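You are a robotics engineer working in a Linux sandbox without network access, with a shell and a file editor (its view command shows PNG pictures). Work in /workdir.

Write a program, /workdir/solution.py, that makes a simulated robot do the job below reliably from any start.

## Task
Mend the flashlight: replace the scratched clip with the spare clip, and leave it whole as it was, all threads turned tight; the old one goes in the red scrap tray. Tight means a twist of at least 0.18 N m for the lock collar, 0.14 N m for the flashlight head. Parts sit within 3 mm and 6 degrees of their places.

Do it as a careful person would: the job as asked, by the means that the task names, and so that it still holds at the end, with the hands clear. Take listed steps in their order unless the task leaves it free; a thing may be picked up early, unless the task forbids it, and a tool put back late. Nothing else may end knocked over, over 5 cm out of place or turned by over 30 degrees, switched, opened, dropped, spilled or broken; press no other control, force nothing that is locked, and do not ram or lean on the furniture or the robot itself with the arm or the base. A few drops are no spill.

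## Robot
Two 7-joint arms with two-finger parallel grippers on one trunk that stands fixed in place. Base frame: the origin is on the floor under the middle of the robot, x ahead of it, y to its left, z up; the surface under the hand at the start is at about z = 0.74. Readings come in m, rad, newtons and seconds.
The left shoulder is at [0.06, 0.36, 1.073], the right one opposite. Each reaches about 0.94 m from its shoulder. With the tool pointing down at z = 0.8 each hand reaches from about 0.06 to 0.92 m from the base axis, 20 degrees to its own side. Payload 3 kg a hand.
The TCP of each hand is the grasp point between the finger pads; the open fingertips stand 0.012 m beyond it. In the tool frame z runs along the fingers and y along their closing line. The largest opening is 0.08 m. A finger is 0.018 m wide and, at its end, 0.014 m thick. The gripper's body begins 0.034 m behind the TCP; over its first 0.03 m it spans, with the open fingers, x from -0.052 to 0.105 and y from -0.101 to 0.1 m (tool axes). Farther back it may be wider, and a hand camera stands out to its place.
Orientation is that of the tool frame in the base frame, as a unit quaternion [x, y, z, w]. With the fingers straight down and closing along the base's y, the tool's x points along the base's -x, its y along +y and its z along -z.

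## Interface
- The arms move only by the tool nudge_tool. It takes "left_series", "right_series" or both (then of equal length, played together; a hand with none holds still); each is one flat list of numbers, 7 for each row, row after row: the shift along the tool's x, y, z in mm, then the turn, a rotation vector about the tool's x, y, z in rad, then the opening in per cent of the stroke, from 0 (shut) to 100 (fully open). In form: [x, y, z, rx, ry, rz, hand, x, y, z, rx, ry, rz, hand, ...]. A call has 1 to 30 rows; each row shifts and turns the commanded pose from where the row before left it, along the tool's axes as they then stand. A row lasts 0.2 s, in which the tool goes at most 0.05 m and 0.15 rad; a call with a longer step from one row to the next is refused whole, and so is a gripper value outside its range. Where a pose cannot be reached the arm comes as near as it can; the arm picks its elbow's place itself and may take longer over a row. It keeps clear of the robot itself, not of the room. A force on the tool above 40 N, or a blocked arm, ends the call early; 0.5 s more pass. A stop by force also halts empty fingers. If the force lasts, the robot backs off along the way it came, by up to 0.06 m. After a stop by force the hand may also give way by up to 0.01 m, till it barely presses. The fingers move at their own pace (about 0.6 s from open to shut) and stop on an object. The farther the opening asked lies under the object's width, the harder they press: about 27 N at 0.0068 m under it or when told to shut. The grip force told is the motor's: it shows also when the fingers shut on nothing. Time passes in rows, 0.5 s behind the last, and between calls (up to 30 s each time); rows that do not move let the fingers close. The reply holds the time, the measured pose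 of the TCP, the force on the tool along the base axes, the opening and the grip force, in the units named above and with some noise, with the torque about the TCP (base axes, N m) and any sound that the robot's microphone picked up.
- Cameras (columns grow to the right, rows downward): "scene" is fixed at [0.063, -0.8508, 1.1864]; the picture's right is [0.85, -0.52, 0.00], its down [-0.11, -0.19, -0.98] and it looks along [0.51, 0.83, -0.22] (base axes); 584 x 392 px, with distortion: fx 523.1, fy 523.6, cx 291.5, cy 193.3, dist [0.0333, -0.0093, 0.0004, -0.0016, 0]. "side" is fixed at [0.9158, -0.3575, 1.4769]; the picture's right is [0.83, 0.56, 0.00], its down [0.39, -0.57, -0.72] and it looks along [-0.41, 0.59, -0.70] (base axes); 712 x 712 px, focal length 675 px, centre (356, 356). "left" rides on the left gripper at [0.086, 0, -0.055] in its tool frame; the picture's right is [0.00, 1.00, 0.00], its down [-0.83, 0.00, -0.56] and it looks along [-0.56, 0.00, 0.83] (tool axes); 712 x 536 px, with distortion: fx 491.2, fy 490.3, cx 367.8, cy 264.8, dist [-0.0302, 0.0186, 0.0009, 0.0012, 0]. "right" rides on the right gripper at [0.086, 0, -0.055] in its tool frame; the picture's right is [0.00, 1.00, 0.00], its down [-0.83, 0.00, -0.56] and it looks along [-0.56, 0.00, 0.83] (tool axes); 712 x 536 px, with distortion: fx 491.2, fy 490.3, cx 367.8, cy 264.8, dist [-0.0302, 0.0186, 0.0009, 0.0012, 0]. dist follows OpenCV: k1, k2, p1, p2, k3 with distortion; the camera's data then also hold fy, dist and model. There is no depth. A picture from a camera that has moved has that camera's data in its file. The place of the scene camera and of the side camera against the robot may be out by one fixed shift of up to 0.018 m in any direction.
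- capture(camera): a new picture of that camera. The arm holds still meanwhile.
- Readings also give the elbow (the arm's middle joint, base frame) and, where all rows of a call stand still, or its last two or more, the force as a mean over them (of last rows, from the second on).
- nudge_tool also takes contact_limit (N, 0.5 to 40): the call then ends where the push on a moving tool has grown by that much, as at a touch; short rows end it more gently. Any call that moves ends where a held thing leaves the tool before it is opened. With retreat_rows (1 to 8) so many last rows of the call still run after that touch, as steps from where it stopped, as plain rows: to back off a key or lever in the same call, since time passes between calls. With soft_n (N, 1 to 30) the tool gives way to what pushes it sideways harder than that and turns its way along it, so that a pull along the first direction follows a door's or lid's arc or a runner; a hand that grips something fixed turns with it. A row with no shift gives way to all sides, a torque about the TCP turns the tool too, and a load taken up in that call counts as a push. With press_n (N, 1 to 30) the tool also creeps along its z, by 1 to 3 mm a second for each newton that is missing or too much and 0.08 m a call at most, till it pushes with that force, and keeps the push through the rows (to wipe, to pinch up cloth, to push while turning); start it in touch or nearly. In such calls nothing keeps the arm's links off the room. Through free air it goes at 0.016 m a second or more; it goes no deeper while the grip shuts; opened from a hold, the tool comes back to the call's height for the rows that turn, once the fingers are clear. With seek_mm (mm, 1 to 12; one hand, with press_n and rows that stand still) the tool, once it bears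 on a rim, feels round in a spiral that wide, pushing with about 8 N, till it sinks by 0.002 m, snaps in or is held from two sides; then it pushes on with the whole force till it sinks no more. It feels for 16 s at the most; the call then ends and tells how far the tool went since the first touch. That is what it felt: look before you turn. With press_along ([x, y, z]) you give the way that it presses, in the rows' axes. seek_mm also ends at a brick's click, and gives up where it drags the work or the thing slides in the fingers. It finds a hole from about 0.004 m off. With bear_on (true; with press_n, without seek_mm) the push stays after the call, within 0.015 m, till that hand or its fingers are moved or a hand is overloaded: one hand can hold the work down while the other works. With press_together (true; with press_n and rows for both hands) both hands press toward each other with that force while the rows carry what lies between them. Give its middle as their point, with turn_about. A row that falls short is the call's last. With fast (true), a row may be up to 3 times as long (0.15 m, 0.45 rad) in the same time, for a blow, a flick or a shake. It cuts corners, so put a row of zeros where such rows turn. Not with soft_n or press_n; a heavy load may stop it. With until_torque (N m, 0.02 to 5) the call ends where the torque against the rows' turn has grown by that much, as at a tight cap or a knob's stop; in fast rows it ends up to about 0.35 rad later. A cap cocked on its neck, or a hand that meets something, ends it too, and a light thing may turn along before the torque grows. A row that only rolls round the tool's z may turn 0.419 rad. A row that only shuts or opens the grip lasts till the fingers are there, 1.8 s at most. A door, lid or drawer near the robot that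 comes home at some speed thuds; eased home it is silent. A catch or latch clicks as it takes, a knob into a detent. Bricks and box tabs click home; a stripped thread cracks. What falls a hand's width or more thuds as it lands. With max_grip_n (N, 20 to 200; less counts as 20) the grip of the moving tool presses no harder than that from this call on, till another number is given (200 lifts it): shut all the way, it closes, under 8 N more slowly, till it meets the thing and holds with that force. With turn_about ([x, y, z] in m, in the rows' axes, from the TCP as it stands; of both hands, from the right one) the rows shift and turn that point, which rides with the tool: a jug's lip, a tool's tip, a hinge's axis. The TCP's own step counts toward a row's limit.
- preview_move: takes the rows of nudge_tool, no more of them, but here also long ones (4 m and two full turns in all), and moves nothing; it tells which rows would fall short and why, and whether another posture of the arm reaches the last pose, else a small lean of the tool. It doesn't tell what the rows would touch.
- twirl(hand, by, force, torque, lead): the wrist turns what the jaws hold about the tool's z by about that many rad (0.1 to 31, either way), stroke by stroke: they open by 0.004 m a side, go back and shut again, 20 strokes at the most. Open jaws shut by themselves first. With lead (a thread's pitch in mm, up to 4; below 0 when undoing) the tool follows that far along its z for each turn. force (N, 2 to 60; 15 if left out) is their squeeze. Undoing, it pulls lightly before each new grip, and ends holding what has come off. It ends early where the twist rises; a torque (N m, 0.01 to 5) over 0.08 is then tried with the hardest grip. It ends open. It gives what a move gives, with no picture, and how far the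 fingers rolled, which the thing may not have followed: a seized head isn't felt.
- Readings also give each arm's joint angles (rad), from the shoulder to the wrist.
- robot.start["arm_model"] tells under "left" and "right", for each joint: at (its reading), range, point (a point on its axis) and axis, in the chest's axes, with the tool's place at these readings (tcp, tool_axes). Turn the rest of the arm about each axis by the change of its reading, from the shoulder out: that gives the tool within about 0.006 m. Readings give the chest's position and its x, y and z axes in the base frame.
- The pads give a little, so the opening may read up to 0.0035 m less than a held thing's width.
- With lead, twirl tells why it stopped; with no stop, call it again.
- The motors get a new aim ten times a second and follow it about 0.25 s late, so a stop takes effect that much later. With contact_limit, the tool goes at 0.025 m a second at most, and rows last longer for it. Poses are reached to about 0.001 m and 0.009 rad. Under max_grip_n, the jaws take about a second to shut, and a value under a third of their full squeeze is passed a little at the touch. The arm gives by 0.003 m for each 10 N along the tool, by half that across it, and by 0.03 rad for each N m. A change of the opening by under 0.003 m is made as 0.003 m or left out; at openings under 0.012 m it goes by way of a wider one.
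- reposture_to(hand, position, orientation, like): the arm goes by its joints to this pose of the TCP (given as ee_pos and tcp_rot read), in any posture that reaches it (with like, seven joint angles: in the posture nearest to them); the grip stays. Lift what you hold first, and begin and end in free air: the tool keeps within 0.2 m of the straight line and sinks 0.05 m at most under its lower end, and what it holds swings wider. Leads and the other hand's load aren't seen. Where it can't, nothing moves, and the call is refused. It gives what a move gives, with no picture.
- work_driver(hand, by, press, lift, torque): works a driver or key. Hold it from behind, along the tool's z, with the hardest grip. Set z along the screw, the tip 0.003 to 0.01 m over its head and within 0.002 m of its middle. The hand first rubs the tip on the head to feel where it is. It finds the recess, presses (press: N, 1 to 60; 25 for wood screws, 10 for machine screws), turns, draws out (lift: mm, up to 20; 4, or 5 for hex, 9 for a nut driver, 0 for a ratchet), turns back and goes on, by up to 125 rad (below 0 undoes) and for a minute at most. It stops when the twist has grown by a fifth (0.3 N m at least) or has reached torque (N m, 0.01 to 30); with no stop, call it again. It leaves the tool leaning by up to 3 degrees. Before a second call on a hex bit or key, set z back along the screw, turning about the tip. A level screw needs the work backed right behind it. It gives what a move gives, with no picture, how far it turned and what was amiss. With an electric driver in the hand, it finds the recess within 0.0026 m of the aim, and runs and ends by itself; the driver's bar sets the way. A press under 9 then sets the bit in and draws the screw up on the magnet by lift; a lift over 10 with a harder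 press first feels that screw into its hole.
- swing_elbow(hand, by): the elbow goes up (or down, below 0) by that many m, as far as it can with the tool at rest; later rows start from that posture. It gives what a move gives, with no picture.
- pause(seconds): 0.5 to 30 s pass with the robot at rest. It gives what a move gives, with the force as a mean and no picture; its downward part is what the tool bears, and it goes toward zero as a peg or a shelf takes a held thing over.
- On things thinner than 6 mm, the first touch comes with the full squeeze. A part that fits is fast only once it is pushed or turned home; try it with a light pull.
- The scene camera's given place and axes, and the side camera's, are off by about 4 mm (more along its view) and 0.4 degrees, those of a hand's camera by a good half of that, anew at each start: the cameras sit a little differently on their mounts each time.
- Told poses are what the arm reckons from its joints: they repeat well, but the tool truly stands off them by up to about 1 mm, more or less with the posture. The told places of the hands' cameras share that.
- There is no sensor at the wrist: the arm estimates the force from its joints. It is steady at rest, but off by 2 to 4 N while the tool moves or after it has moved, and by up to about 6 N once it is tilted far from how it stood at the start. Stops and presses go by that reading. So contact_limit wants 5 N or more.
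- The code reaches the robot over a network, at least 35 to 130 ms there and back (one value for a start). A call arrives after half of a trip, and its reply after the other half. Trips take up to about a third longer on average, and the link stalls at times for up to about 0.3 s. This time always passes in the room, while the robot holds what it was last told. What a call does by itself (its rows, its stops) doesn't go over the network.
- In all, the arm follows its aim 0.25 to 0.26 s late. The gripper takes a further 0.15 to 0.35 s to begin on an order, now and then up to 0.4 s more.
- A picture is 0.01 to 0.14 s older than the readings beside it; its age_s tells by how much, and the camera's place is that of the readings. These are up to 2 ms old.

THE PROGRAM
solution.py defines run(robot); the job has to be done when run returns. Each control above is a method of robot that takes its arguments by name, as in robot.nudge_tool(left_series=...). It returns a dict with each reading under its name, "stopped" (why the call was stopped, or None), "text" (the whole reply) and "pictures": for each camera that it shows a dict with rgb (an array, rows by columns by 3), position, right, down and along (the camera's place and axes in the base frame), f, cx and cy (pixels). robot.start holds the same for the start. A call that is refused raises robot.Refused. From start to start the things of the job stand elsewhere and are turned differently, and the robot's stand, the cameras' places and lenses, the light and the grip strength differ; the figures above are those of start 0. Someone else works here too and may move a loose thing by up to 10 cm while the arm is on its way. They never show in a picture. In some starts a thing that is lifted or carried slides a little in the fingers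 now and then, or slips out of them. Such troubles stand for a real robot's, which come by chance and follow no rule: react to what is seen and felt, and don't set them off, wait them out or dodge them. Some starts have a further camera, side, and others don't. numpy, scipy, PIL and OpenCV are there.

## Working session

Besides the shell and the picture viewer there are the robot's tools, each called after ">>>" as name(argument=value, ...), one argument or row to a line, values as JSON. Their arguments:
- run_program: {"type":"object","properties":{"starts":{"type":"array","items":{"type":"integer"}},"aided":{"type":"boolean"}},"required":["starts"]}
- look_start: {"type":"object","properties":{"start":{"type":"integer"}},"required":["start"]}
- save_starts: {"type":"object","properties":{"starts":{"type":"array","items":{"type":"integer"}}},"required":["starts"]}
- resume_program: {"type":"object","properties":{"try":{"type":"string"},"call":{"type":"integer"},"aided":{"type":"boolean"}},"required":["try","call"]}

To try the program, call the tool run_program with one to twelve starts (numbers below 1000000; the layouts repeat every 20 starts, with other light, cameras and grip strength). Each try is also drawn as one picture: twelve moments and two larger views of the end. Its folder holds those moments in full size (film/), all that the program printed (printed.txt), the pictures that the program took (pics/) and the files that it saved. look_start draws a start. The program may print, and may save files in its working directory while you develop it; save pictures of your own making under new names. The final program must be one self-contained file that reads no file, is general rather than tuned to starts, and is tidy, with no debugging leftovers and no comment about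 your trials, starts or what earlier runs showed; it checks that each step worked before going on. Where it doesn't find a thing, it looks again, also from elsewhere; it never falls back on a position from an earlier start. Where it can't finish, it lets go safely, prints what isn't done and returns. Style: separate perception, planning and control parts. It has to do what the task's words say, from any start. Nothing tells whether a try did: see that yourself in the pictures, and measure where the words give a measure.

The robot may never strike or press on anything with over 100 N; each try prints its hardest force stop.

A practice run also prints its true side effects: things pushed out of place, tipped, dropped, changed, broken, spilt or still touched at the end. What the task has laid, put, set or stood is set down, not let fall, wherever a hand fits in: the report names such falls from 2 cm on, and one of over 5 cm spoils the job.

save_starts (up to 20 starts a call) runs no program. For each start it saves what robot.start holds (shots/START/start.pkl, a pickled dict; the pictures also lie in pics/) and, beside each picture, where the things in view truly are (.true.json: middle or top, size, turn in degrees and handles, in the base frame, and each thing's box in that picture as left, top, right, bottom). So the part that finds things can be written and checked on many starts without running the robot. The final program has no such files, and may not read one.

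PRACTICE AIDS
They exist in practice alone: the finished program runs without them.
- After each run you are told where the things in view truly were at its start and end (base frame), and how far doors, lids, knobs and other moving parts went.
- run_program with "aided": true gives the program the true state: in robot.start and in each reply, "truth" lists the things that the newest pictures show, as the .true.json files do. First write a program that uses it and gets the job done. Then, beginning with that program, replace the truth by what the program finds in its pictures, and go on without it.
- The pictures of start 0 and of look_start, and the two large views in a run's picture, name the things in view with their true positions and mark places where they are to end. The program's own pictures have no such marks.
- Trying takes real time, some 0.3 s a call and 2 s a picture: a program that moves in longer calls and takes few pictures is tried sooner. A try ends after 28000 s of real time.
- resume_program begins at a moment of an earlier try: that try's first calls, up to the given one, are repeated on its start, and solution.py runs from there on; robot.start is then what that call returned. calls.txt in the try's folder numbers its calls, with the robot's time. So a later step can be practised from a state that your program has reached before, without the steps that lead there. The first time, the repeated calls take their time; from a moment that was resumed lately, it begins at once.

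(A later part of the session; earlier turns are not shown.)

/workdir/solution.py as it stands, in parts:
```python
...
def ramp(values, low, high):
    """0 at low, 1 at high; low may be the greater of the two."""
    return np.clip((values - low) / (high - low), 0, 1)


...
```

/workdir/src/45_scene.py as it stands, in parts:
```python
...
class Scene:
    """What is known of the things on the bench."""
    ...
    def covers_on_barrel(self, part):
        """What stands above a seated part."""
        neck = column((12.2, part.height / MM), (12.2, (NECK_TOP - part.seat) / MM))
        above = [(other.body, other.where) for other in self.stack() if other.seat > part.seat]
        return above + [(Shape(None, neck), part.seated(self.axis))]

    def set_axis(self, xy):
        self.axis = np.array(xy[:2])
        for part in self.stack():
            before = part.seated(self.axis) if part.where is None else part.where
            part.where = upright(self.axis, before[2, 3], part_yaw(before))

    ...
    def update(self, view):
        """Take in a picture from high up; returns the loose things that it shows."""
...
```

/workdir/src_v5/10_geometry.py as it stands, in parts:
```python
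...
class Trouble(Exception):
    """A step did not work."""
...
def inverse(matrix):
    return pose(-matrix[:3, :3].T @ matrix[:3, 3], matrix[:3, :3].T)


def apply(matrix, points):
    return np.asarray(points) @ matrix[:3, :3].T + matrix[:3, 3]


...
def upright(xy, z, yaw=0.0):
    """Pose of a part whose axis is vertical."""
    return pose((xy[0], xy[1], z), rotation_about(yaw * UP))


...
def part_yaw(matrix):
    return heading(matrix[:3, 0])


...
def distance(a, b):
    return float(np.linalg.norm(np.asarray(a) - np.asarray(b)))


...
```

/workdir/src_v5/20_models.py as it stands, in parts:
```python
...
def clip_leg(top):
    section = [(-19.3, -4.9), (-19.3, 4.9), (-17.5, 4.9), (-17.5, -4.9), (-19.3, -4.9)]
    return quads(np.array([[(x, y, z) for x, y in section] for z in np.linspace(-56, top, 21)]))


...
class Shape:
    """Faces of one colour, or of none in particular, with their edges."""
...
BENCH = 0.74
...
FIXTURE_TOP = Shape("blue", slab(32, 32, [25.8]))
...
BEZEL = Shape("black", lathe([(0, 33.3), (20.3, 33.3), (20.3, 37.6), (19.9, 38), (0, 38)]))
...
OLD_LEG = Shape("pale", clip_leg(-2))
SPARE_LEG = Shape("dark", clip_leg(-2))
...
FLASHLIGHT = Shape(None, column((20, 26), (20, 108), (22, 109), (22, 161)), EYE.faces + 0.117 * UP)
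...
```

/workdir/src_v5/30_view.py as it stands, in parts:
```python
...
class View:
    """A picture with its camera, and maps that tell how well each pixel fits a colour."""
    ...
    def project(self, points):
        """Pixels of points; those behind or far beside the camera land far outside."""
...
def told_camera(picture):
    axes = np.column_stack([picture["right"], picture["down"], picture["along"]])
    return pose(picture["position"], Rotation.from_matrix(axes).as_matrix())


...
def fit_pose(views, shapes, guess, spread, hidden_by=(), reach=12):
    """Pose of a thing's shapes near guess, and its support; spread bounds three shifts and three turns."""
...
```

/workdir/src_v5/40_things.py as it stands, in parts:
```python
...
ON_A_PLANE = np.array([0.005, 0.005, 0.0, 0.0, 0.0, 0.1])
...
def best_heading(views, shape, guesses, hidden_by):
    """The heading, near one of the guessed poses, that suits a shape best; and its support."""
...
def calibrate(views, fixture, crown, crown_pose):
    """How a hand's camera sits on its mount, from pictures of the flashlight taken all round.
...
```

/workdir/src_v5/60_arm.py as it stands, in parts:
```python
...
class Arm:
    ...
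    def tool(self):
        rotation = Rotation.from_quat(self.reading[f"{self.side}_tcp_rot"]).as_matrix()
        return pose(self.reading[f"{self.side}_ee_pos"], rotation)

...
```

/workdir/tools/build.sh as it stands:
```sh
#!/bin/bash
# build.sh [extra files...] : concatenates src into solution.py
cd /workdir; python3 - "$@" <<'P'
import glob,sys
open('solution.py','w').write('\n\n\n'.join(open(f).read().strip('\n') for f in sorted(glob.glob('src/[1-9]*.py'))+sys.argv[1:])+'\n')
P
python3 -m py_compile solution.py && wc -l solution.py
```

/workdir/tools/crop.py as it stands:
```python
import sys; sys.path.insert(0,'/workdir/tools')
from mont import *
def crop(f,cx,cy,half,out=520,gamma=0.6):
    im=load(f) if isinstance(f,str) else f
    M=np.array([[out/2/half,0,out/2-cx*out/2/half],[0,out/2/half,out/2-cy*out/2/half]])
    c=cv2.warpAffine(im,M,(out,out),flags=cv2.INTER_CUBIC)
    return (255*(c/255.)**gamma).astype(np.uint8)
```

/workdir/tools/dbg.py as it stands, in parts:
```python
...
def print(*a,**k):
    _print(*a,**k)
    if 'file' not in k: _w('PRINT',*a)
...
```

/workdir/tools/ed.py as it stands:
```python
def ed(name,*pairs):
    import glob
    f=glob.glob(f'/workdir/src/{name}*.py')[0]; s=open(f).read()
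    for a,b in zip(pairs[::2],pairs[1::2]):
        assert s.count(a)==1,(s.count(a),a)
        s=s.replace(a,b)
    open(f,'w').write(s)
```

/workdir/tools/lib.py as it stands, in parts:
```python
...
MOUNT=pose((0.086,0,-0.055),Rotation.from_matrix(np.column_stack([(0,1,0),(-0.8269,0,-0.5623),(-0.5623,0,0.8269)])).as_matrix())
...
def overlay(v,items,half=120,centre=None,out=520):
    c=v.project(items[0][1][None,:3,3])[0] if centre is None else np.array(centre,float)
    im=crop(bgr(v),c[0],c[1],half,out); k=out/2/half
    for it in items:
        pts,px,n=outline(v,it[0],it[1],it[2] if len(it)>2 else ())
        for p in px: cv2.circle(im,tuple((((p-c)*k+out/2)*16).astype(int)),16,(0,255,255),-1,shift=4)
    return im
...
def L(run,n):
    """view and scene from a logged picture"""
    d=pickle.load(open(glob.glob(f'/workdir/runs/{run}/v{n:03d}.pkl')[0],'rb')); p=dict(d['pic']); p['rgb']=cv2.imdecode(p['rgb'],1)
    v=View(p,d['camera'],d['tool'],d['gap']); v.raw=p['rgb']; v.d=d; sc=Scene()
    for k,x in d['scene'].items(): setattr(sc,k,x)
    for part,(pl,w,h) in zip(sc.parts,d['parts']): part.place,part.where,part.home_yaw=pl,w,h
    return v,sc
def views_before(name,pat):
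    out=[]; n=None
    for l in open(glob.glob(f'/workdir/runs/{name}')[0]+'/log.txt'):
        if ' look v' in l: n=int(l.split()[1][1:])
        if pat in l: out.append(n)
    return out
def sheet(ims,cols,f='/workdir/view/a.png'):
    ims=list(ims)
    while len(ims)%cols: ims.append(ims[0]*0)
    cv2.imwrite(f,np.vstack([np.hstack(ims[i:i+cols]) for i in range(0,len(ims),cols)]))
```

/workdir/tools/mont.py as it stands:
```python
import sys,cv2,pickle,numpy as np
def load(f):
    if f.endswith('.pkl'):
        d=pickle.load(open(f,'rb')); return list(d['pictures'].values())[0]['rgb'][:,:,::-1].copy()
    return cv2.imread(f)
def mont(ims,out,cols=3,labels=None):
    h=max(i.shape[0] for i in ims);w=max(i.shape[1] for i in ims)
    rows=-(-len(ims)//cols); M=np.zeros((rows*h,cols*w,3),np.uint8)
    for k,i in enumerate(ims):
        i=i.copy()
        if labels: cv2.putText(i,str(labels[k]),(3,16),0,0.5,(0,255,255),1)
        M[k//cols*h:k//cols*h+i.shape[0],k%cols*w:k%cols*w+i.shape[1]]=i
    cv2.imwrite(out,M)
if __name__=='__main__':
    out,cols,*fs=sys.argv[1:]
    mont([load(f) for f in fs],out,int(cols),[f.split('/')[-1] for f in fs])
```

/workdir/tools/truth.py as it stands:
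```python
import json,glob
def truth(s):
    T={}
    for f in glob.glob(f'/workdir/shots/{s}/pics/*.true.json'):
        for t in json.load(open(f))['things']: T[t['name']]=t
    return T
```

```bash
cd /workdir/tools && cat > t65.py <<'EOF'
from lib import *
import os
for d in sorted(glob.glob('/workdir/runs/02[689]_*')):
    rows=[]; last=None
    fs=sorted(glob.glob(d+'/v*.pkl'))
    if not any('measure_whole' in l for l in list(open(d+'/log.txt'))[200:]): continue
    for f in fs:
        x=pickle.load(open(f,'rb')); t=x['truth'].get('grip ring'); pl=[p[0][0] for p in x['parts']]
        if t is None: continue
        w=x['parts'][2][1]
        key=(''.join(pl[:3]),t['yaw'])
        if key[1]!=(last or (0,0))[1] : rows.append('%s:%d(%s)'%(key[0],(t['yaw']+90+180)%360-180,'%.0f'%np.degrees(part_yaw(w)) if w is not None else '-'))
        last=key
    print(os.path.basename(d)[4:],' '.join(rows[-6:]))
EOF
python t65.py
```

```text
start33 fff:0(-) fff:1(0) bbh:-14(1) bbb:-15(-15) bbh:1(-15) fff:-1(1)
start34 fff:1(1) bbh:-16(1) bbh:0(-15) bbh:1(1) fff:0(2) fff:-1(2)
start35 fff:1(0) bbh:-15(-0) bbh:1(-15) bbh:2(1) bff:1(2) fff:0(2)
start37 fff:0(-) fff:2(-1) bbh:98(-1) bbh:3(95) fff:1(0)
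start41 fff:1(0) bbh:-14(0) bbb:-19(-15) bbh:-3(-15) fff:-2(1) fff:-3(1)
start42 fff:0(-) fff:1(-0) bbh:5(0) bbh:1(5) bbf:0(1)
start43 bbh:-15(1) bbb:-16(-15) bbh:1(-15) bbh:2(2) bbf:1(2) fff:-1(1)
start44 fff:0(-) fff:1(-0) bbh:16(-0) bbh:2(15) fff:-1(1)
start45 fff:0(-) fff:1(0) bbh:-15(0) bbb:-16(-15) bbh:0(-15) fff:-1(1)
start58 fff:0(-) fff:1(1) bbh:5(2) bbh:2(5) fff:1(3)
start60 bff:1(0) bbf:0(1) bbh:4(1) bbh:1(5) bbf:0(1) bff:1(2)
start61 bbh:-16(1) bbh:0(-15) bbh:1(2) bbf:0(2) bff:3(2) fff:2(2)
start62 fff:0(-) fff:1(-0) bbh:5(0) bbh:2(5) bbh:1(2) fff:-1(1)
start63 bbb:7(5) bbh:4(5) bbh:3(2) bbf:4(2) fff:3(2) fff:1(2)
start64 bbf:1(1) bbh:-25(1) bbh:2(-25) bbh:4(1) fff:3(1) fff:2(1)
start65 fff:1(0) bbh:-14(0) bbb:-16(-15) bbh:1(-15) bbf:0(2) fff:-1(2)
start66 bbh:45(-0) bbh:2(45) bbh:1(1) bbf:2(1) fff:1(1) fff:-1(1)
start67 bbh:-15(1) bbb:-16(-15) bbh:1(-15) bbf:0(2) bff:1(2) fff:-2(2)
start68 fff:0(-) fff:1(1) bff:2(1) bbh:-18(1) bbh:0(-15) fff:-2(2)
start69 bbh:-14(-0) bbb:-15(-15) bbh:2(-15) bbf:1(2) fff:0(2) fff:-1(2)
start59 fff:1(1) bff:0(1) bbh:4(1) bbh:1(5) bbh:2(2) fff:1(2)
start70 fff:0(-) fff:1(1) bbh:5(0) bbh:2(5) fff:1(3)
start71 fff:0(-) fff:1(1) bbh:25(1) bbh:2(25) fff:1(2) fff:-1(2)
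start72 fff:2(1) bbf:1(1) bbh:4(1) bbh:2(5) bbf:1(2) fff:-1(2)
start73 fff:1(0) bbh:26(0) bbh:2(25) bbh:3(2) bbf:2(2) fff:0(2)
start74 bbb:3(4) bbh:1(4) bbf:0(2) bff:1(2) fff:0(2) fff:-1(2)
start75 bbf:1(1) bbh:5(1) bbb:4(5) bbh:2(5) bbh:1(2) fff:-2(2)
start76 bbh:6(-0) bbb:4(5) bbh:0(5) bbh:-1(1) bff:7(1) fff:5(1)
start77 fff:0(-) fff:1(-1) bbh:-22(-2) bbh:3(-25) bbf:4(1) fff:3(1)
start78 bbh:5(1) bbb:6(5) bbh:2(5) bbf:-1(2) bff:-2(3) fff:-3(3)
start79 fff:1(-0) bbh:6(0) bbh:2(5) bbf:3(1) fff:2(2) fff:1(2)
start84 fff:0(-) fff:1(0) bbh:17(-1) bbh:4(15) bff:2(1) fff:1(1)
```

```bash
cd /workdir/runs/030_start106 && ls pics | tail -14 && python - <<'EOF'
import json,glob
print(json.load(open(sorted(glob.glob('pics/*.json'))[-1])))
EOF
tail -22 calls.txt | cut -c1-160
```

```text
230_left.json
230_left.png
232_left.json
232_left.png
310_left.json
310_left.png
312_left.json
312_left.png
314_left.json
314_left.png
316_left.json
316_left.png
319_left.json
319_left.png
{'position': [0.4458, -0.0082, 1.1886], 'right': [0.0055, 1.0, 0.0017], 'down': [0.9401, -0.0058, 0.3407], 'along': [0.3407, -0.0003, -0.9402], 'f': 491.2, 'cx': 367.8, 'cy': 264.8, 'fy': 490.3, 'dist': [-0.0302, 0.0186, 0.0009, 0.0012, 0], 'model': 'radial', 'age_s': 0.045}
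258 425.0 s nudge_tool
259 425.8 s nudge_tool
260 426.6 s nudge_tool
261 427.4 s nudge_tool
262 428.2 s nudge_tool
263 429.0 s nudge_tool
264 429.8 s nudge_tool
265 430.8 s nudge_tool
266 431.6 s nudge_tool
267 433.6 s nudge_tool
268 438.0 s nudge_tool
269 438.1 s capture
270 441.5 s nudge_tool
271 441.6 s capture
272 445.1 s nudge_tool
273 445.1 s capture
274 448.6 s nudge_tool
275 448.7 s capture
276 455.3 s nudge_tool
277 455.4 s capture
278 456.5 s nudge_tool
279 460.4 s nudge_tool
```

```bash
cd /workdir/tools && cat > t66.py <<'EOF'
from lib import *
import json
views=[]
for n in (310,312,314,316):
    p=json.load(open(f'/workdir/runs/030_start106/pics/{n}_left.json')); p['rgb']=cv2.imread(f'/workdir/runs/030_start106/pics/{n}_left.png')[:,:,::-1].copy()
    cam=told_camera(p); tool=cam@inverse(MOUNT); v=View(p,cam,tool,0.054); v.raw=p['rgb']; views.append(v)
xy=np.mean([v.tool[:2,3] for v in views],0); print(xy)
best=max((fit_pose(views,[FIXTURE_TOP],upright(xy,BENCH,y),ON_A_PLANE,[(FLASHLIGHT,upright(xy,BENCH))],reach=20) for y in np.radians(range(0,90,10))),key=lambda r:r[1])
ch,fx,cr,s=calibrate(views,best[0],BEZEL,upright(xy,BENCH+0.123)); print(s,cr[:3,3])
for v in views: v.camera=v.camera@ch
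sc=Scene(); sc.old.place='tray'; sc.spare.place='flashlight'; sc.spare.where=None; sc.set_axis(cr[:2,3])
g=upright(sc.axis,sc.spare.seat,np.radians(2)); PLAIN=Shape(None,SPARE_LEG.faces)
order=sorted(views,key=lambda view:-(sc.axis-view.camera[:2,3])@g[:2,0]/distance(sc.axis,view.camera[:2,3]))
for shape in (SPARE_LEG,PLAIN):
    for k in (1,2):
        leg,s=best_heading(order[:k],shape,[g],sc.covers_on_barrel(sc.spare)); print(shape.colour,k,np.degrees(leg).round(1),round(s,2))
sheet([overlay(v,[(SPARE_LEG,g,sc.covers_on_barrel(sc.spare))],half=110,centre=v.project(apply(g,[(-0.01,0,0.0)]))[0],out=500) for v in order[:3]],3)
EOF
python t66.py
```

```text
[0.60538773 0.02080614]
0.9122807017543859 [0.60540934 0.02105185 0.863     ]
dark 1 2.1 0.45
dark 2 4.7 0.39
None 1 2.5 0.6
None 2 4.1 0.54
```

View /workdir/view/a.png

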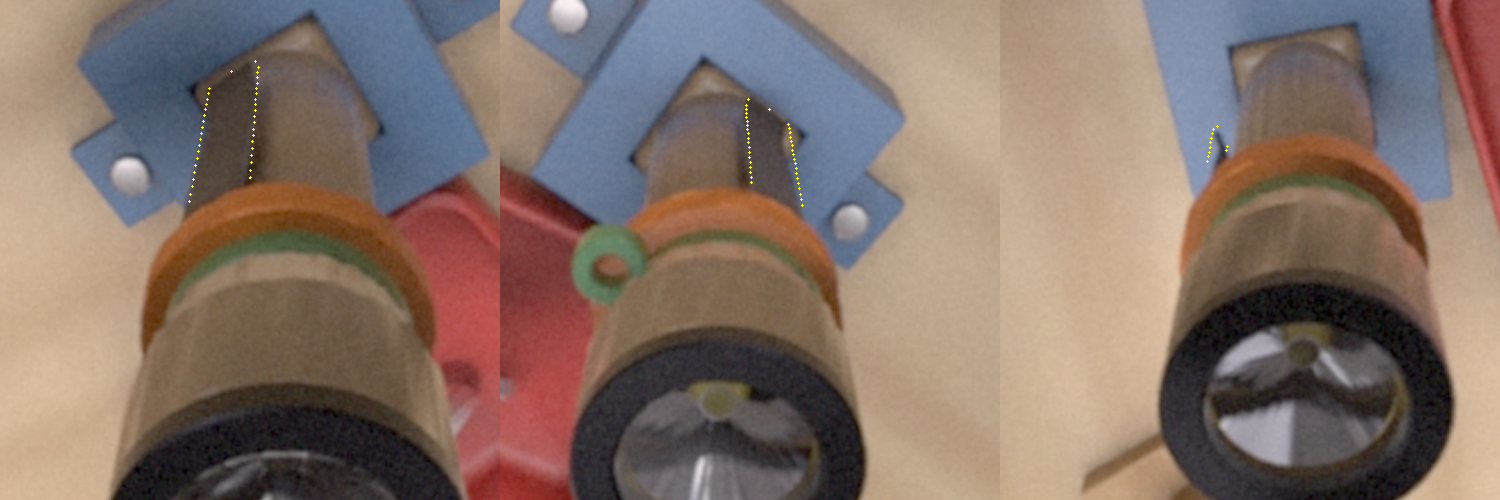

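```bash
cd /workdir/tools && cat > t67.py <<'EOF'
from lib import *
import os,re
from multiprocessing import Pool
PLAIN=Shape(None,SPARE_LEG.faces)
def one(d):
    name=os.path.basename(d)
    ns=views_before(name,'measure_whole')
    if not ns: return None
    res=[];sup=[]
    # first measurement: views carry the uncalibrated camera; the next logged view has the calibrated mount
    nxt,sc=L(name,ns[0]+1); mount=inverse(nxt.tool)@nxt.camera
    views=[L(name,n)[0] for n in range(ns[0]-3,ns[0]+1)]
    for v in views: v.camera=v.tool@mount
    g=upright(sc.axis,sc.old.seat,sc.lanyard.home_yaw)
    facing=max(views,key=lambda view:(sc.axis-view.camera[:2,3])@g[:2,0])
    for vs,shape in (([facing],OLD_LEG),(views,OLD_LEG),(views,PLAIN)):
        leg,s=best_heading(vs,shape,[g],sc.covers_on_barrel(sc.old)); res.append(np.degrees(leg)); sup.append(s)
    if len(ns)<2: return name,np.r_[res,[np.nan]*2],np.r_[sup,[np.nan]*2]
    vs=[L(name,n) for n in range(ns[-1]-3,ns[-1]+1)]; sc=vs[-1][1]; views=[v for v,_ in vs]; T={}
    for v in views: T.update(v.d['truth'])
    where,crowned=fit_pose(views,[BEZEL],sc.top.where,(0.002,0.002,0.003,0,0,0))
    sc.set_axis(where[:,3]); g=sc.spare.where; tr=T['spare clip']['yaw']+90
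    for shape in (SPARE_LEG,PLAIN):
        leg,s=best_heading(views,shape,[g],sc.covers_on_barrel(sc.spare)); res.append(np.degrees(leg)-tr); sup.append(s)
    return name,np.array(res),np.array(sup)
R=[r for r in Pool(2).map(one,sorted(glob.glob('/workdir/runs/02[6789]_*'))) if r]
np.set_printoptions(linewidth=200,suppress=True)
A=np.array([r[1] for r in R]); print(len(A),np.nanmean(A,0).round(2),np.nanstd(A,0).round(2),np.nanmax(abs(A),0).round(1),sep='\n')
S=np.array([r[2] for r in R]); print(np.nanmean(S,0).round(2),np.nanmin(S,0).round(2))
EOF
time python t67.py
```

```text
48
[0.29 0.16 0.39 0.54 0.44]
[0.53 0.41 0.5  1.93 1.87]
[1.4 0.9 1.4 4.2 4.3]
[0.67 0.42 0.77 0.48 0.68] [0.38 0.29 0.65 0.32 0.49]
real	0m13.940s
user	0m24.959s
sys	0m1.437s
```

```bash
cd /workdir/tools && python - <<'EOF'
from ed import ed
ed('20','''OLD_LEG = Shape("pale", clip_leg(-2))
SPARE_LEG = Shape("dark", clip_leg(-2))
''','''LEG = Shape(None, clip_leg(-2))
SPARE_LEG = Shape("dark", LEG.faces)
''')
ed('45','''        facing = max(views, key=lambda view: (self.axis - view.camera[:2, 3]) @ guess[:2, 0])
        leg, support = best_heading([facing], OLD_LEG if clip is self.old else SPARE_LEG, [guess],
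                                    self.covers_on_barrel(clip))
''','''        leg, support = best_heading(views, LEG, [guess], self.covers_on_barrel(clip))
''')
ed('70','''raise Trouble(f"tightening has turned the {part.name} by {np.degrees(part.askew):.0f} degrees")''',
'''raise Trouble(f"the {part.name} looks turned by {np.degrees(part.askew):.0f} degrees")''')
EOF
grep -n '"pale"' ../src/*.py; ls ../start0/pics
```

```text
../src/30_view.py:83:            "pale": ramp(light - 0.8 * (a + b), 0.3, 1.3),
000_left.json
000_left.png
000_right.json
000_right.png
000_scene.json
000_scene.png
000_side.json
000_side.png
```

View /workdir/start0/pics/000_side.png

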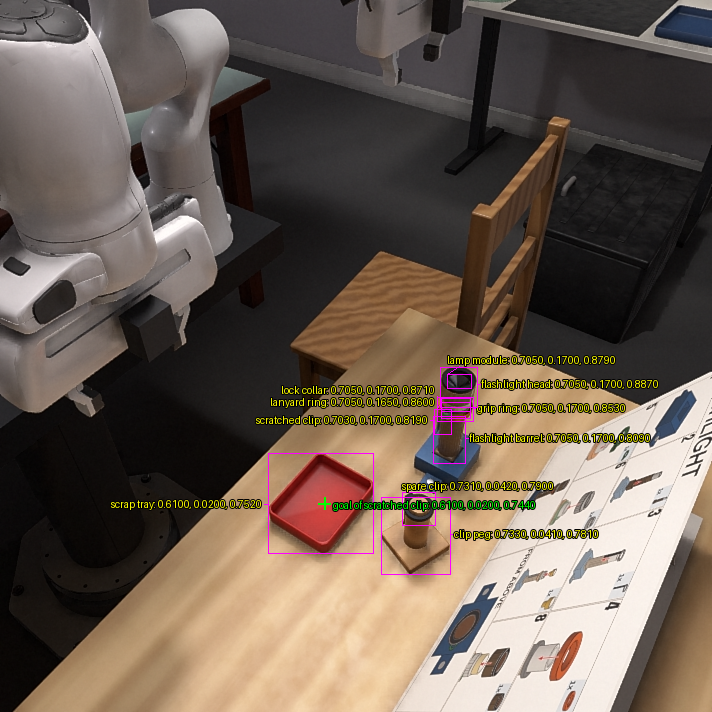

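View /workdir/runs/030_start106/pics/319_left.png

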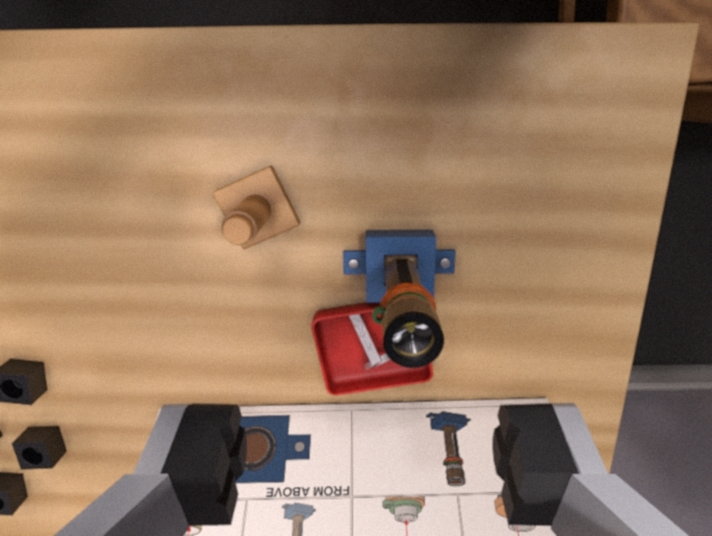

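```bash
cd /workdir/tools && python - <<'EOF'
from ed import ed
ed('30','''            "pale": ramp(light - 0.8 * (a + b), 0.3, 1.3),
''','')
EOF
cd .. && tools/build.sh && python - <<'EOF'
import ast,re
s=open('/workdir/solution.py').read(); t=ast.parse(s)
names=[n.name for n in ast.walk(t) if isinstance(n,(ast.FunctionDef,ast.ClassDef))]+[x.id for n in t.body if isinstance(n,ast.Assign) for x in n.targets if isinstance(x,ast.Name)]
print([n for n in names if len(re.findall(r'\b'+n+r'\b',s))<2], len(s.splitlines()), max(map(len,s.splitlines())))
for c in re.findall(r'"(\w+)": ramp',s): print(c,s.count('"'+c+'"'),end='; ')
import solution
EOF
```

```text
1983 solution.py
[] 1983 117
green 3; orange 2; red 2; blue 3; black 4; dark 3; grey 4; white 3; wood 3; 
```

>>> run_program(
  starts=[112,113,114,115,116,117,118,119,120,121,122,123],
)

```text
start 112: the program ran to its end; ended at 431 s after 255 calls; force stops 0; side effects: none; picture: runs/031_start112/film.png
truly, at the start (base frame, m): flashlight barrel middle [0.655, 0.02, 0.809], turned -90.0 degrees; spare clip middle [0.72, -0.044, 0.79], turned -99.0 degrees; grip ring middle [0.655, 0.02, 0.853], turned -90.0 degrees; lanyard ring middle [0.655, 0.015, 0.86], turned -90.0 degrees; lamp module middle [0.655, 0.02, 0.879], turned -90.0 degrees; lock collar middle [0.655, 0.02, 0.871], turned -90.0 degrees; flashlight head middle [0.655, 0.02, 0.887], turned -90.0 degrees; scratched clip middle [0.653, 0.02, 0.819], turned -90.0 degrees; red scrap tray top [0.611, -0.13, 0.744], turned -8.0 degrees; scrap tray middle [0.611, -0.13, 0.752], turned -8.0 degrees; clip peg middle [0.722, -0.044, 0.781], turned -99.0 degrees; plinth middle [0.78, -0.375, 0.754], turned -97.0 degrees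; short ruler middle [0.757, -0.535, 0.826], turned -90.0 degrees; plinth middle [0.765, -0.445, 0.754], turned -86.0 degrees
truly, at the end (base frame, m): flashlight barrel middle [0.655, 0.02, 0.809], turned -91.0 degrees; spare clip middle [0.654, 0.02, 0.819], turned -89.0 degrees; grip ring middle [0.655, 0.02, 0.853], turned -91.0 degrees; lanyard ring middle [0.655, 0.015, 0.86], turned -90.0 degrees; lamp module middle [0.655, 0.02, 0.879], turned 34.0 degrees; lock collar middle [0.655, 0.02, 0.871], turned 35.0 degrees; flashlight head middle [0.655, 0.02, 0.887], turned 35.0 degrees; scratched clip middle [0.614, -0.123, 0.746], turned 165.0 degrees; red scrap tray top [0.611, -0.13, 0.744], turned -8.0 degrees; clip peg middle [0.722, -0.044, 0.781], turned -99.0 degrees; scrap tray middle [0.611, -0.13, 0.752], turned -8.0 degrees
The flashlight is mended.

start 113: the program ran to its end; ended at 497 s after 280 calls; force stops 0; side effects: none; picture: runs/031_start113/film.png
truly, at the start (base frame, m): flashlight barrel middle [0.755, 0.02, 0.809], turned -90.0 degrees; spare clip middle [0.861, -0.119, 0.79], turned -127.0 degrees; grip ring middle [0.755, 0.02, 0.853], turned -90.0 degrees; lanyard ring middle [0.755, 0.015, 0.86], turned -90.0 degrees; lamp module middle [0.755, 0.02, 0.879], turned -90.0 degrees; lock collar middle [0.755, 0.02, 0.871], turned -90.0 degrees; flashlight head middle [0.755, 0.02, 0.887], turned -90.0 degrees; scratched clip middle [0.753, 0.02, 0.819], turned -90.0 degrees; red scrap tray top [0.716, -0.144, 0.744], turned -99.0 degrees; scrap tray middle [0.716, -0.144, 0.752], turned -99.0 degrees
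truly, at the end (base frame, m): flashlight barrel middle [0.755, 0.02, 0.809], turned -91.0 degrees; spare clip middle [0.754, 0.019, 0.819], turned -89.0 degrees; grip ring middle [0.755, 0.02, 0.853], turned -91.0 degrees; lanyard ring middle [0.755, 0.015, 0.86], turned -90.0 degrees; lamp module middle [0.755, 0.02, 0.879], turned 25.0 degrees; lock collar middle [0.755, 0.02, 0.871], turned 25.0 degrees; flashlight head middle [0.755, 0.02, 0.887], turned 25.0 degrees; scratched clip middle [0.724, -0.148, 0.746], turned 75.0 degrees; red scrap tray top [0.717, -0.145, 0.744], turned -99.0 degrees; scrap tray middle [0.717, -0.145, 0.752], turned -99.0 degrees; clip peg middle [0.862, -0.121, 0.781], turned -127.0 degrees
The flashlight is mended.

start 114: the program ran to its end; ended at 494 s after 319 calls; force stops 0; side effects: none; picture: runs/031_start114/film.png
truly, at the start (base frame, m): flashlight barrel middle [0.755, 0.07, 0.809], turned -90.0 degrees; spare clip middle [0.707, -0.156, 0.79], turned -96.0 degrees; grip ring middle [0.755, 0.07, 0.853], turned -90.0 degrees; lanyard ring middle [0.755, 0.065, 0.86], turned -90.0 degrees; lamp module middle [0.755, 0.07, 0.879], turned -90.0 degrees; lock collar middle [0.755, 0.07, 0.871], turned -90.0 degrees; flashlight head middle [0.755, 0.07, 0.887], turned -90.0 degrees; scratched clip middle [0.753, 0.07, 0.819], turned -90.0 degrees; red scrap tray top [0.681, -0.028, 0.744], turned -126.0 degrees; clip peg middle [0.709, -0.156, 0.781], turned -96.0 degrees; scrap tray middle [0.681, -0.028, 0.752], turned -126.0 degrees; plinth middle [0.88, -0.325, 0.754], turned -97.0 degrees
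truly, at the end (base frame, m): flashlight barrel middle [0.755, 0.07, 0.809], turned -90.0 degrees; spare clip middle [0.753, 0.071, 0.819], turned -89.0 degrees; grip ring middle [0.756, 0.07, 0.853], turned -91.0 degrees; lanyard ring middle [0.755, 0.065, 0.86], turned -91.0 degrees; lamp module middle [0.755, 0.07, 0.879], turned 49.0 degrees; lock collar middle [0.755, 0.07, 0.871], turned 51.0 degrees; flashlight head middle [0.755, 0.07, 0.887], turned 51.0 degrees; scratched clip middle [0.686, -0.033, 0.748], turned 61.0 degrees; red scrap tray top [0.682, -0.029, 0.744], turned -126.0 degrees; scrap tray middle [0.682, -0.029, 0.752], turned -126.0 degrees; clip peg middle [0.709, -0.156, 0.781], turned -96.0 degrees; leaflet middle [0.989, 0.037, 0.873], turned -89.0 degrees
The flashlight is mended.

start 115: the program ran to its end; ended at 555 s after 336 calls; force stops 0; side effects: none; picture: runs/031_start115/film.png
truly, at the start (base frame, m): flashlight barrel middle [0.755, 0.07, 0.809], turned -90.0 degrees; spare clip middle [0.794, -0.058, 0.79], turned -51.0 degrees; grip ring middle [0.755, 0.07, 0.853], turned -90.0 degrees; lanyard ring middle [0.755, 0.065, 0.86], turned -90.0 degrees; lamp module middle [0.755, 0.07, 0.879], turned -90.0 degrees; lock collar middle [0.755, 0.07, 0.871], turned -90.0 degrees; flashlight head middle [0.755, 0.07, 0.887], turned -90.0 degrees; scratched clip middle [0.753, 0.07, 0.819], turned -90.0 degrees; red scrap tray top [0.686, -0.044, 0.744], turned -92.0 degrees
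truly, at the end (base frame, m): flashlight barrel middle [0.755, 0.07, 0.809], turned -91.0 degrees; spare clip middle [0.753, 0.07, 0.819], turned -89.0 degrees; grip ring middle [0.754, 0.07, 0.853], turned -90.0 degrees; lanyard ring middle [0.755, 0.064, 0.86], turned -90.0 degrees; lamp module middle [0.755, 0.07, 0.879], turned 31.0 degrees; lock collar middle [0.755, 0.07, 0.871], turned 33.0 degrees; flashlight head middle [0.755, 0.07, 0.887], turned 33.0 degrees; scratched clip middle [0.694, -0.044, 0.746], turned 90.0 degrees; red scrap tray top [0.687, -0.044, 0.744], turned -92.0 degrees; scrap tray middle [0.687, -0.044, 0.752], turned -92.0 degrees; clip peg middle [0.795, -0.057, 0.781], turned -51.0 degrees
The flashlight is mended.

start 116: the program ran to its end; ended at 512 s after 311 calls; force stops 0; side effects: none; picture: runs/031_start116/film.png
truly, at the start (base frame, m): flashlight barrel middle [0.755, 0.07, 0.809], turned -90.0 degrees; spare clip middle [0.759, -0.143, 0.79], turned -75.0 degrees; grip ring middle [0.755, 0.07, 0.853], turned -90.0 degrees; lanyard ring middle [0.755, 0.065, 0.86], turned -90.0 degrees; lamp module middle [0.755, 0.07, 0.879], turned -90.0 degrees; lock collar middle [0.755, 0.07, 0.871], turned -90.0 degrees; flashlight head middle [0.755, 0.07, 0.887], turned -90.0 degrees; scratched clip middle [0.753, 0.07, 0.819], turned -90.0 degrees; red scrap tray top [0.66, -0.08, 0.744], turned -90.0 degrees; scrap tray middle [0.66, -0.08, 0.752], turned -90.0 degrees; clip peg middle [0.761, -0.143, 0.781], turned -75.0 degrees
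truly, at the end (base frame, m): flashlight barrel middle [0.755, 0.07, 0.809], turned -91.0 degrees; spare clip middle [0.753, 0.07, 0.819], turned -89.0 degrees; grip ring middle [0.755, 0.069, 0.853], turned -92.0 degrees; lanyard ring middle [0.754, 0.065, 0.86], turned -92.0 degrees; lamp module middle [0.755, 0.07, 0.879], turned 47.0 degrees; lock collar middle [0.755, 0.07, 0.871], turned 48.0 degrees; flashlight head middle [0.755, 0.07, 0.887], turned 48.0 degrees; scratched clip middle [0.668, -0.081, 0.746], turned 90.0 degrees; red scrap tray top [0.661, -0.08, 0.744], turned -90.0 degrees; scrap tray middle [0.661, -0.08, 0.752], turned -90.0 degrees; clip peg middle [0.761, -0.143, 0.781], turned -75.0 degrees; leaflet middle [1.004, 0.044, 0.873], turned -102.0 degrees
The flashlight is mended.

start 117: the program ran to its end; ended at 500 s after 307 calls; force stops 0; side effects: none; picture: runs/031_start117/film.png
truly, at the start (base frame, m): flashlight barrel middle [0.705, -0.03, 0.809], turned -90.0 degrees; spare clip middle [0.77, -0.19, 0.79], turned -108.0 degrees; grip ring middle [0.705, -0.03, 0.853], turned -90.0 degrees; lanyard ring middle [0.705, -0.035, 0.86], turned -90.0 degrees; lamp module middle [0.705, -0.03, 0.879], turned -90.0 degrees; lock collar middle [0.705, -0.03, 0.871], turned -90.0 degrees; flashlight head middle [0.705, -0.03, 0.887], turned -90.0 degrees; scratched clip middle [0.703, -0.03, 0.819], turned -90.0 degrees; red scrap tray top [0.791, 0.016, 0.744], turned 105.0 degrees
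truly, at the end (base frame, m): flashlight barrel middle [0.705, -0.03, 0.809], turned -91.0 degrees; spare clip middle [0.704, -0.03, 0.819], turned -90.0 degrees; grip ring middle [0.705, -0.029, 0.853], turned -89.0 degrees; lanyard ring middle [0.705, -0.034, 0.86], turned -91.0 degrees; lamp module middle [0.705, -0.03, 0.879], turned -107.0 degrees; lock collar middle [0.705, -0.03, 0.871], turned -107.0 degrees; flashlight head middle [0.705, -0.03, 0.887], turned -107.0 degrees; scratched clip middle [0.793, 0.042, 0.76], turned -93.0 degrees; red scrap tray top [0.791, 0.016, 0.744], turned 105.0 degrees; clip peg middle [0.772, -0.19, 0.781], turned -108.0 degrees; scrap tray middle [0.791, 0.016, 0.752], turned 105.0 degrees
The flashlight is mended.

start 118: the program ran to its end; ended at 504 s after 306 calls; force stops 0; side effects: none; picture: runs/031_start118/film.png
truly, at the start (base frame, m): flashlight barrel middle [0.755, 0.07, 0.809], turned -90.0 degrees; spare clip middle [0.833, -0.058, 0.79], turned -127.0 degrees; grip ring middle [0.755, 0.07, 0.853], turned -90.0 degrees; lanyard ring middle [0.755, 0.065, 0.86], turned -90.0 degrees; lamp module middle [0.755, 0.07, 0.879], turned -90.0 degrees; lock collar middle [0.755, 0.07, 0.871], turned -90.0 degrees; flashlight head middle [0.755, 0.07, 0.887], turned -90.0 degrees; scratched clip middle [0.753, 0.07, 0.819], turned -90.0 degrees; red scrap tray top [0.66, -0.08, 0.744], turned -90.0 degrees; scrap tray middle [0.66, -0.08, 0.752], turned -90.0 degrees
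truly, at the end (base frame, m): flashlight barrel middle [0.755, 0.07, 0.809], turned -91.0 degrees; spare clip middle [0.754, 0.07, 0.819], turned -89.0 degrees; grip ring middle [0.754, 0.07, 0.853], turned -90.0 degrees; lanyard ring middle [0.755, 0.065, 0.86], turned -90.0 degrees; lamp module middle [0.755, 0.07, 0.879], turned 20.0 degrees; lock collar middle [0.755, 0.07, 0.871], turned 22.0 degrees; flashlight head middle [0.755, 0.07, 0.887], turned 22.0 degrees; scratched clip middle [0.668, -0.08, 0.746], turned 91.0 degrees; red scrap tray top [0.661, -0.08, 0.744], turned -90.0 degrees; scrap tray middle [0.661, -0.08, 0.752], turned -90.0 degrees; clip peg middle [0.835, -0.059, 0.781], turned -127.0 degrees
The flashlight is mended.

start 119: the program ran to its end; ended at 310 s after 145 calls; force stops 0; side effects: none; picture: runs/031_start119/film.png
truly, at the start (base frame, m): flashlight barrel middle [0.755, 0.02, 0.809], turned -90.0 degrees; spare clip middle [0.736, -0.117, 0.79], turned -123.0 degrees; grip ring middle [0.755, 0.02, 0.853], turned -90.0 degrees; lanyard ring middle [0.755, 0.015, 0.86], turned -90.0 degrees; lamp module middle [0.755, 0.02, 0.879], turned -90.0 degrees; lock collar middle [0.755, 0.02, 0.871], turned -90.0 degrees; flashlight head middle [0.755, 0.02, 0.887], turned -90.0 degrees; scratched clip middle [0.753, 0.02, 0.819], turned -90.0 degrees; red scrap tray top [0.656, 0.045, 0.744], turned -1.0 degrees; clip peg middle [0.737, -0.118, 0.781], turned -123.0 degrees; scrap tray middle [0.656, 0.045, 0.752], turned -1.0 degrees
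truly, at the end (base frame, m): flashlight barrel middle [0.755, 0.02, 0.809], turned -89.0 degrees; spare clip middle [0.736, -0.117, 0.79], turned -123.0 degrees; grip ring middle [0.755, 0.02, 0.853], turned -89.0 degrees; lanyard ring middle [0.755, 0.015, 0.86], turned -89.0 degrees; lamp module middle [0.755, 0.02, 0.882], turned 91.0 degrees; lock collar middle [0.755, 0.02, 0.874], turned 91.0 degrees; flashlight head middle [0.796, 0.173, 0.753], turned -108.0 degrees; scratched clip middle [0.753, 0.02, 0.819], turned -89.0 degrees; red scrap tray top [0.656, 0.045, 0.744], turned -1.0 degrees; scrap tray middle [0.656, 0.045, 0.752], turned -1.0 degrees; clip peg middle [0.737, -0.118, 0.781], turned -123.0 degrees; leaflet middle [1.073, -0.083, 0.873], turned -78.0 degrees
Trying again: the left arm was stopped: stopped in row 4 (left hand): the held thing left the tool; the commanded pose is now the measured one.
Trying again: nothing bears the top.
Trying again: nothing bears the top.
Trying again: nothing bears the top.
Trying again: nothing bears the top.
Trying again: nothing bears the top.
Trying again: nothing bears the top.
Stopped: nothing bears the top. Not done: take off the top; take off the lanyard ring; take off the grip ring; lay the scratched clip in the tray; fit the spare clip; put back the grip ring; put back the lanyard ring; put back the top; screw the top tight; see that the scratched clip is still in the tray; see that clip and lanyard eye point as they did.

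start 120: the program ran to its end; ended at 441 s after 268 calls; force stops 0; side effects: none; picture: runs/031_start120/film.png
truly, at the start (base frame, m): flashlight barrel middle [0.705, 0.17, 0.809], turned -90.0 degrees; spare clip middle [0.731, 0.042, 0.79], turned -112.0 degrees; grip ring middle [0.705, 0.17, 0.853], turned -90.0 degrees; lanyard ring middle [0.705, 0.165, 0.86], turned -90.0 degrees; lamp module middle [0.705, 0.17, 0.879], turned -90.0 degrees; lock collar middle [0.705, 0.17, 0.871], turned -90.0 degrees; flashlight head middle [0.705, 0.17, 0.887], turned -90.0 degrees; scratched clip middle [0.703, 0.17, 0.819], turned -90.0 degrees; red scrap tray top [0.61, 0.02, 0.744], turned -90.0 degrees; scrap tray middle [0.61, 0.02, 0.752], turned -90.0 degrees
truly, at the end (base frame, m): flashlight barrel middle [0.705, 0.17, 0.809], turned -91.0 degrees; spare clip middle [0.704, 0.17, 0.819], turned -90.0 degrees; grip ring middle [0.705, 0.17, 0.853], turned -89.0 degrees; lanyard ring middle [0.704, 0.165, 0.86], turned -94.0 degrees; lamp module middle [0.705, 0.17, 0.879], turned 8.0 degrees; lock collar middle [0.705, 0.17, 0.871], turned 7.0 degrees; flashlight head middle [0.705, 0.17, 0.887], turned 7.0 degrees; scratched clip middle [0.617, 0.021, 0.746], turned 90.0 degrees; red scrap tray top [0.61, 0.02, 0.744], turned -90.0 degrees; clip peg middle [0.733, 0.041, 0.781], turned -112.0 degrees; scrap tray middle [0.61, 0.02, 0.752], turned -90.0 degrees; leaflet middle [0.911, 0.063, 0.873], turned -91.0 degrees
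The flashlight is mended.

start 121: the program ran to its end; ended at 531 s after 348 calls; force stops 0; side effects: none; picture: runs/031_start121/film.png
truly, at the start (base frame, m): flashlight barrel middle [0.755, 0.07, 0.809], turned -90.0 degrees; spare clip middle [0.774, -0.141, 0.79], turned -107.0 degrees; grip ring middle [0.755, 0.07, 0.853], turned -90.0 degrees; lanyard ring middle [0.755, 0.065, 0.86], turned -90.0 degrees; lamp module middle [0.755, 0.07, 0.879], turned -90.0 degrees; lock collar middle [0.755, 0.07, 0.871], turned -90.0 degrees; flashlight head middle [0.755, 0.07, 0.887], turned -90.0 degrees; scratched clip middle [0.753, 0.07, 0.819], turned -90.0 degrees; red scrap tray top [0.682, -0.031, 0.744], turned 169.0 degrees; clip peg middle [0.776, -0.141, 0.781], turned -107.0 degrees; scrap tray middle [0.682, -0.031, 0.752], turned 169.0 degrees; plinth middle [0.88, -0.325, 0.754], turned -97.0 degrees; leaflet middle [0.984, -0.014, 0.873], turned -97.0 degrees
truly, at the end (base frame, m): flashlight barrel middle [0.755, 0.07, 0.809], turned -91.0 degrees; spare clip middle [0.753, 0.07, 0.819], turned -88.0 degrees; grip ring middle [0.754, 0.07, 0.853], turned -91.0 degrees; lanyard ring middle [0.754, 0.065, 0.86], turned -89.0 degrees; lamp module middle [0.755, 0.07, 0.879], turned 17.0 degrees; lock collar middle [0.755, 0.07, 0.871], turned 16.0 degrees; flashlight head middle [0.755, 0.07, 0.887], turned 16.0 degrees; scratched clip middle [0.684, -0.023, 0.746], turned 166.0 degrees; red scrap tray top [0.682, -0.03, 0.744], turned 169.0 degrees; scrap tray middle [0.682, -0.03, 0.752], turned 169.0 degrees; clip peg middle [0.776, -0.141, 0.781], turned -107.0 degrees; leaflet middle [0.984, -0.014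, 0.873], turned -97.0 degrees
The flashlight is mended.

start 122: the program ran to its end; ended at 451 s after 267 calls; force stops 0; side effects: none; picture: runs/031_start122/film.png
truly, at the start (base frame, m): flashlight barrel middle [0.755, 0.17, 0.809], turned -90.0 degrees; spare clip middle [0.803, 0.076, 0.79], turned -104.0 degrees; grip ring middle [0.755, 0.17, 0.853], turned -90.0 degrees; lanyard ring middle [0.755, 0.165, 0.86], turned -90.0 degrees; lamp module middle [0.755, 0.17, 0.879], turned -90.0 degrees; lock collar middle [0.755, 0.17, 0.871], turned -90.0 degrees; flashlight head middle [0.755, 0.17, 0.887], turned -90.0 degrees; scratched clip middle [0.753, 0.17, 0.819], turned -90.0 degrees; red scrap tray top [0.66, 0.02, 0.744], turned -90.0 degrees
truly, at the end (base frame, m): flashlight barrel middle [0.755, 0.17, 0.809], turned -91.0 degrees; spare clip middle [0.753, 0.171, 0.819], turned -91.0 degrees; grip ring middle [0.754, 0.17, 0.853], turned -91.0 degrees; lanyard ring middle [0.755, 0.165, 0.86], turned -90.0 degrees; lamp module middle [0.755, 0.17, 0.879], turned 10.0 degrees; lock collar middle [0.755, 0.17, 0.871], turned 7.0 degrees; flashlight head middle [0.755, 0.17, 0.887], turned 7.0 degrees; scratched clip middle [0.667, 0.019, 0.746], turned 90.0 degrees; red scrap tray top [0.661, 0.02, 0.744], turned -90.0 degrees; clip peg middle [0.805, 0.075, 0.781], turned -104.0 degrees; scrap tray middle [0.661, 0.02, 0.752], turned -90.0 degrees
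The flashlight is mended.

start 123: the program ran to its end; ended at 516 s after 294 calls; force stops 0; side effects: none; picture: runs/031_start123/film.png
truly, at the start (base frame, m): flashlight barrel middle [0.755, 0.07, 0.809], turned -90.0 degrees; spare clip middle [0.773, -0.165, 0.79], turned -66.0 degrees; grip ring middle [0.755, 0.07, 0.853], turned -90.0 degrees; lanyard ring middle [0.755, 0.065, 0.86], turned -90.0 degrees; lamp module middle [0.755, 0.07, 0.879], turned -90.0 degrees; lock collar middle [0.755, 0.07, 0.871], turned -90.0 degrees; flashlight head middle [0.755, 0.07, 0.887], turned -90.0 degrees; scratched clip middle [0.753, 0.07, 0.819], turned -90.0 degrees; red scrap tray top [0.66, -0.08, 0.744], turned -90.0 degrees; scrap tray middle [0.66, -0.08, 0.752], turned -90.0 degrees; clip peg middle [0.775, -0.165, 0.781], turned -66.0 degrees; plinth middle [0.88, -0.325, 0.754], turned -97.0 degrees; leaflet middle [0.98, -0.057, 0.873], turned -94.0 degrees
truly, at the end (base frame, m): flashlight barrel middle [0.755, 0.07, 0.809], turned -91.0 degrees; spare clip middle [0.754, 0.07, 0.819], turned -90.0 degrees; grip ring middle [0.755, 0.069, 0.853], turned -90.0 degrees; lanyard ring middle [0.755, 0.064, 0.86], turned -90.0 degrees; lamp module middle [0.755, 0.07, 0.879], turned 38.0 degrees; lock collar middle [0.755, 0.07, 0.871], turned 37.0 degrees; flashlight head middle [0.755, 0.07, 0.887], turned 37.0 degrees; scratched clip middle [0.665, -0.082, 0.748], turned 92.0 degrees; red scrap tray top [0.661, -0.08, 0.744], turned -90.0 degrees; scrap tray middle [0.661, -0.08, 0.752], turned -90.0 degrees; clip peg middle [0.775, -0.165, 0.781], turned -66.0 degrees; leaflet middle [0.98, -0.057, 0.873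], turned -94.0 degrees
The flashlight is mended.
```

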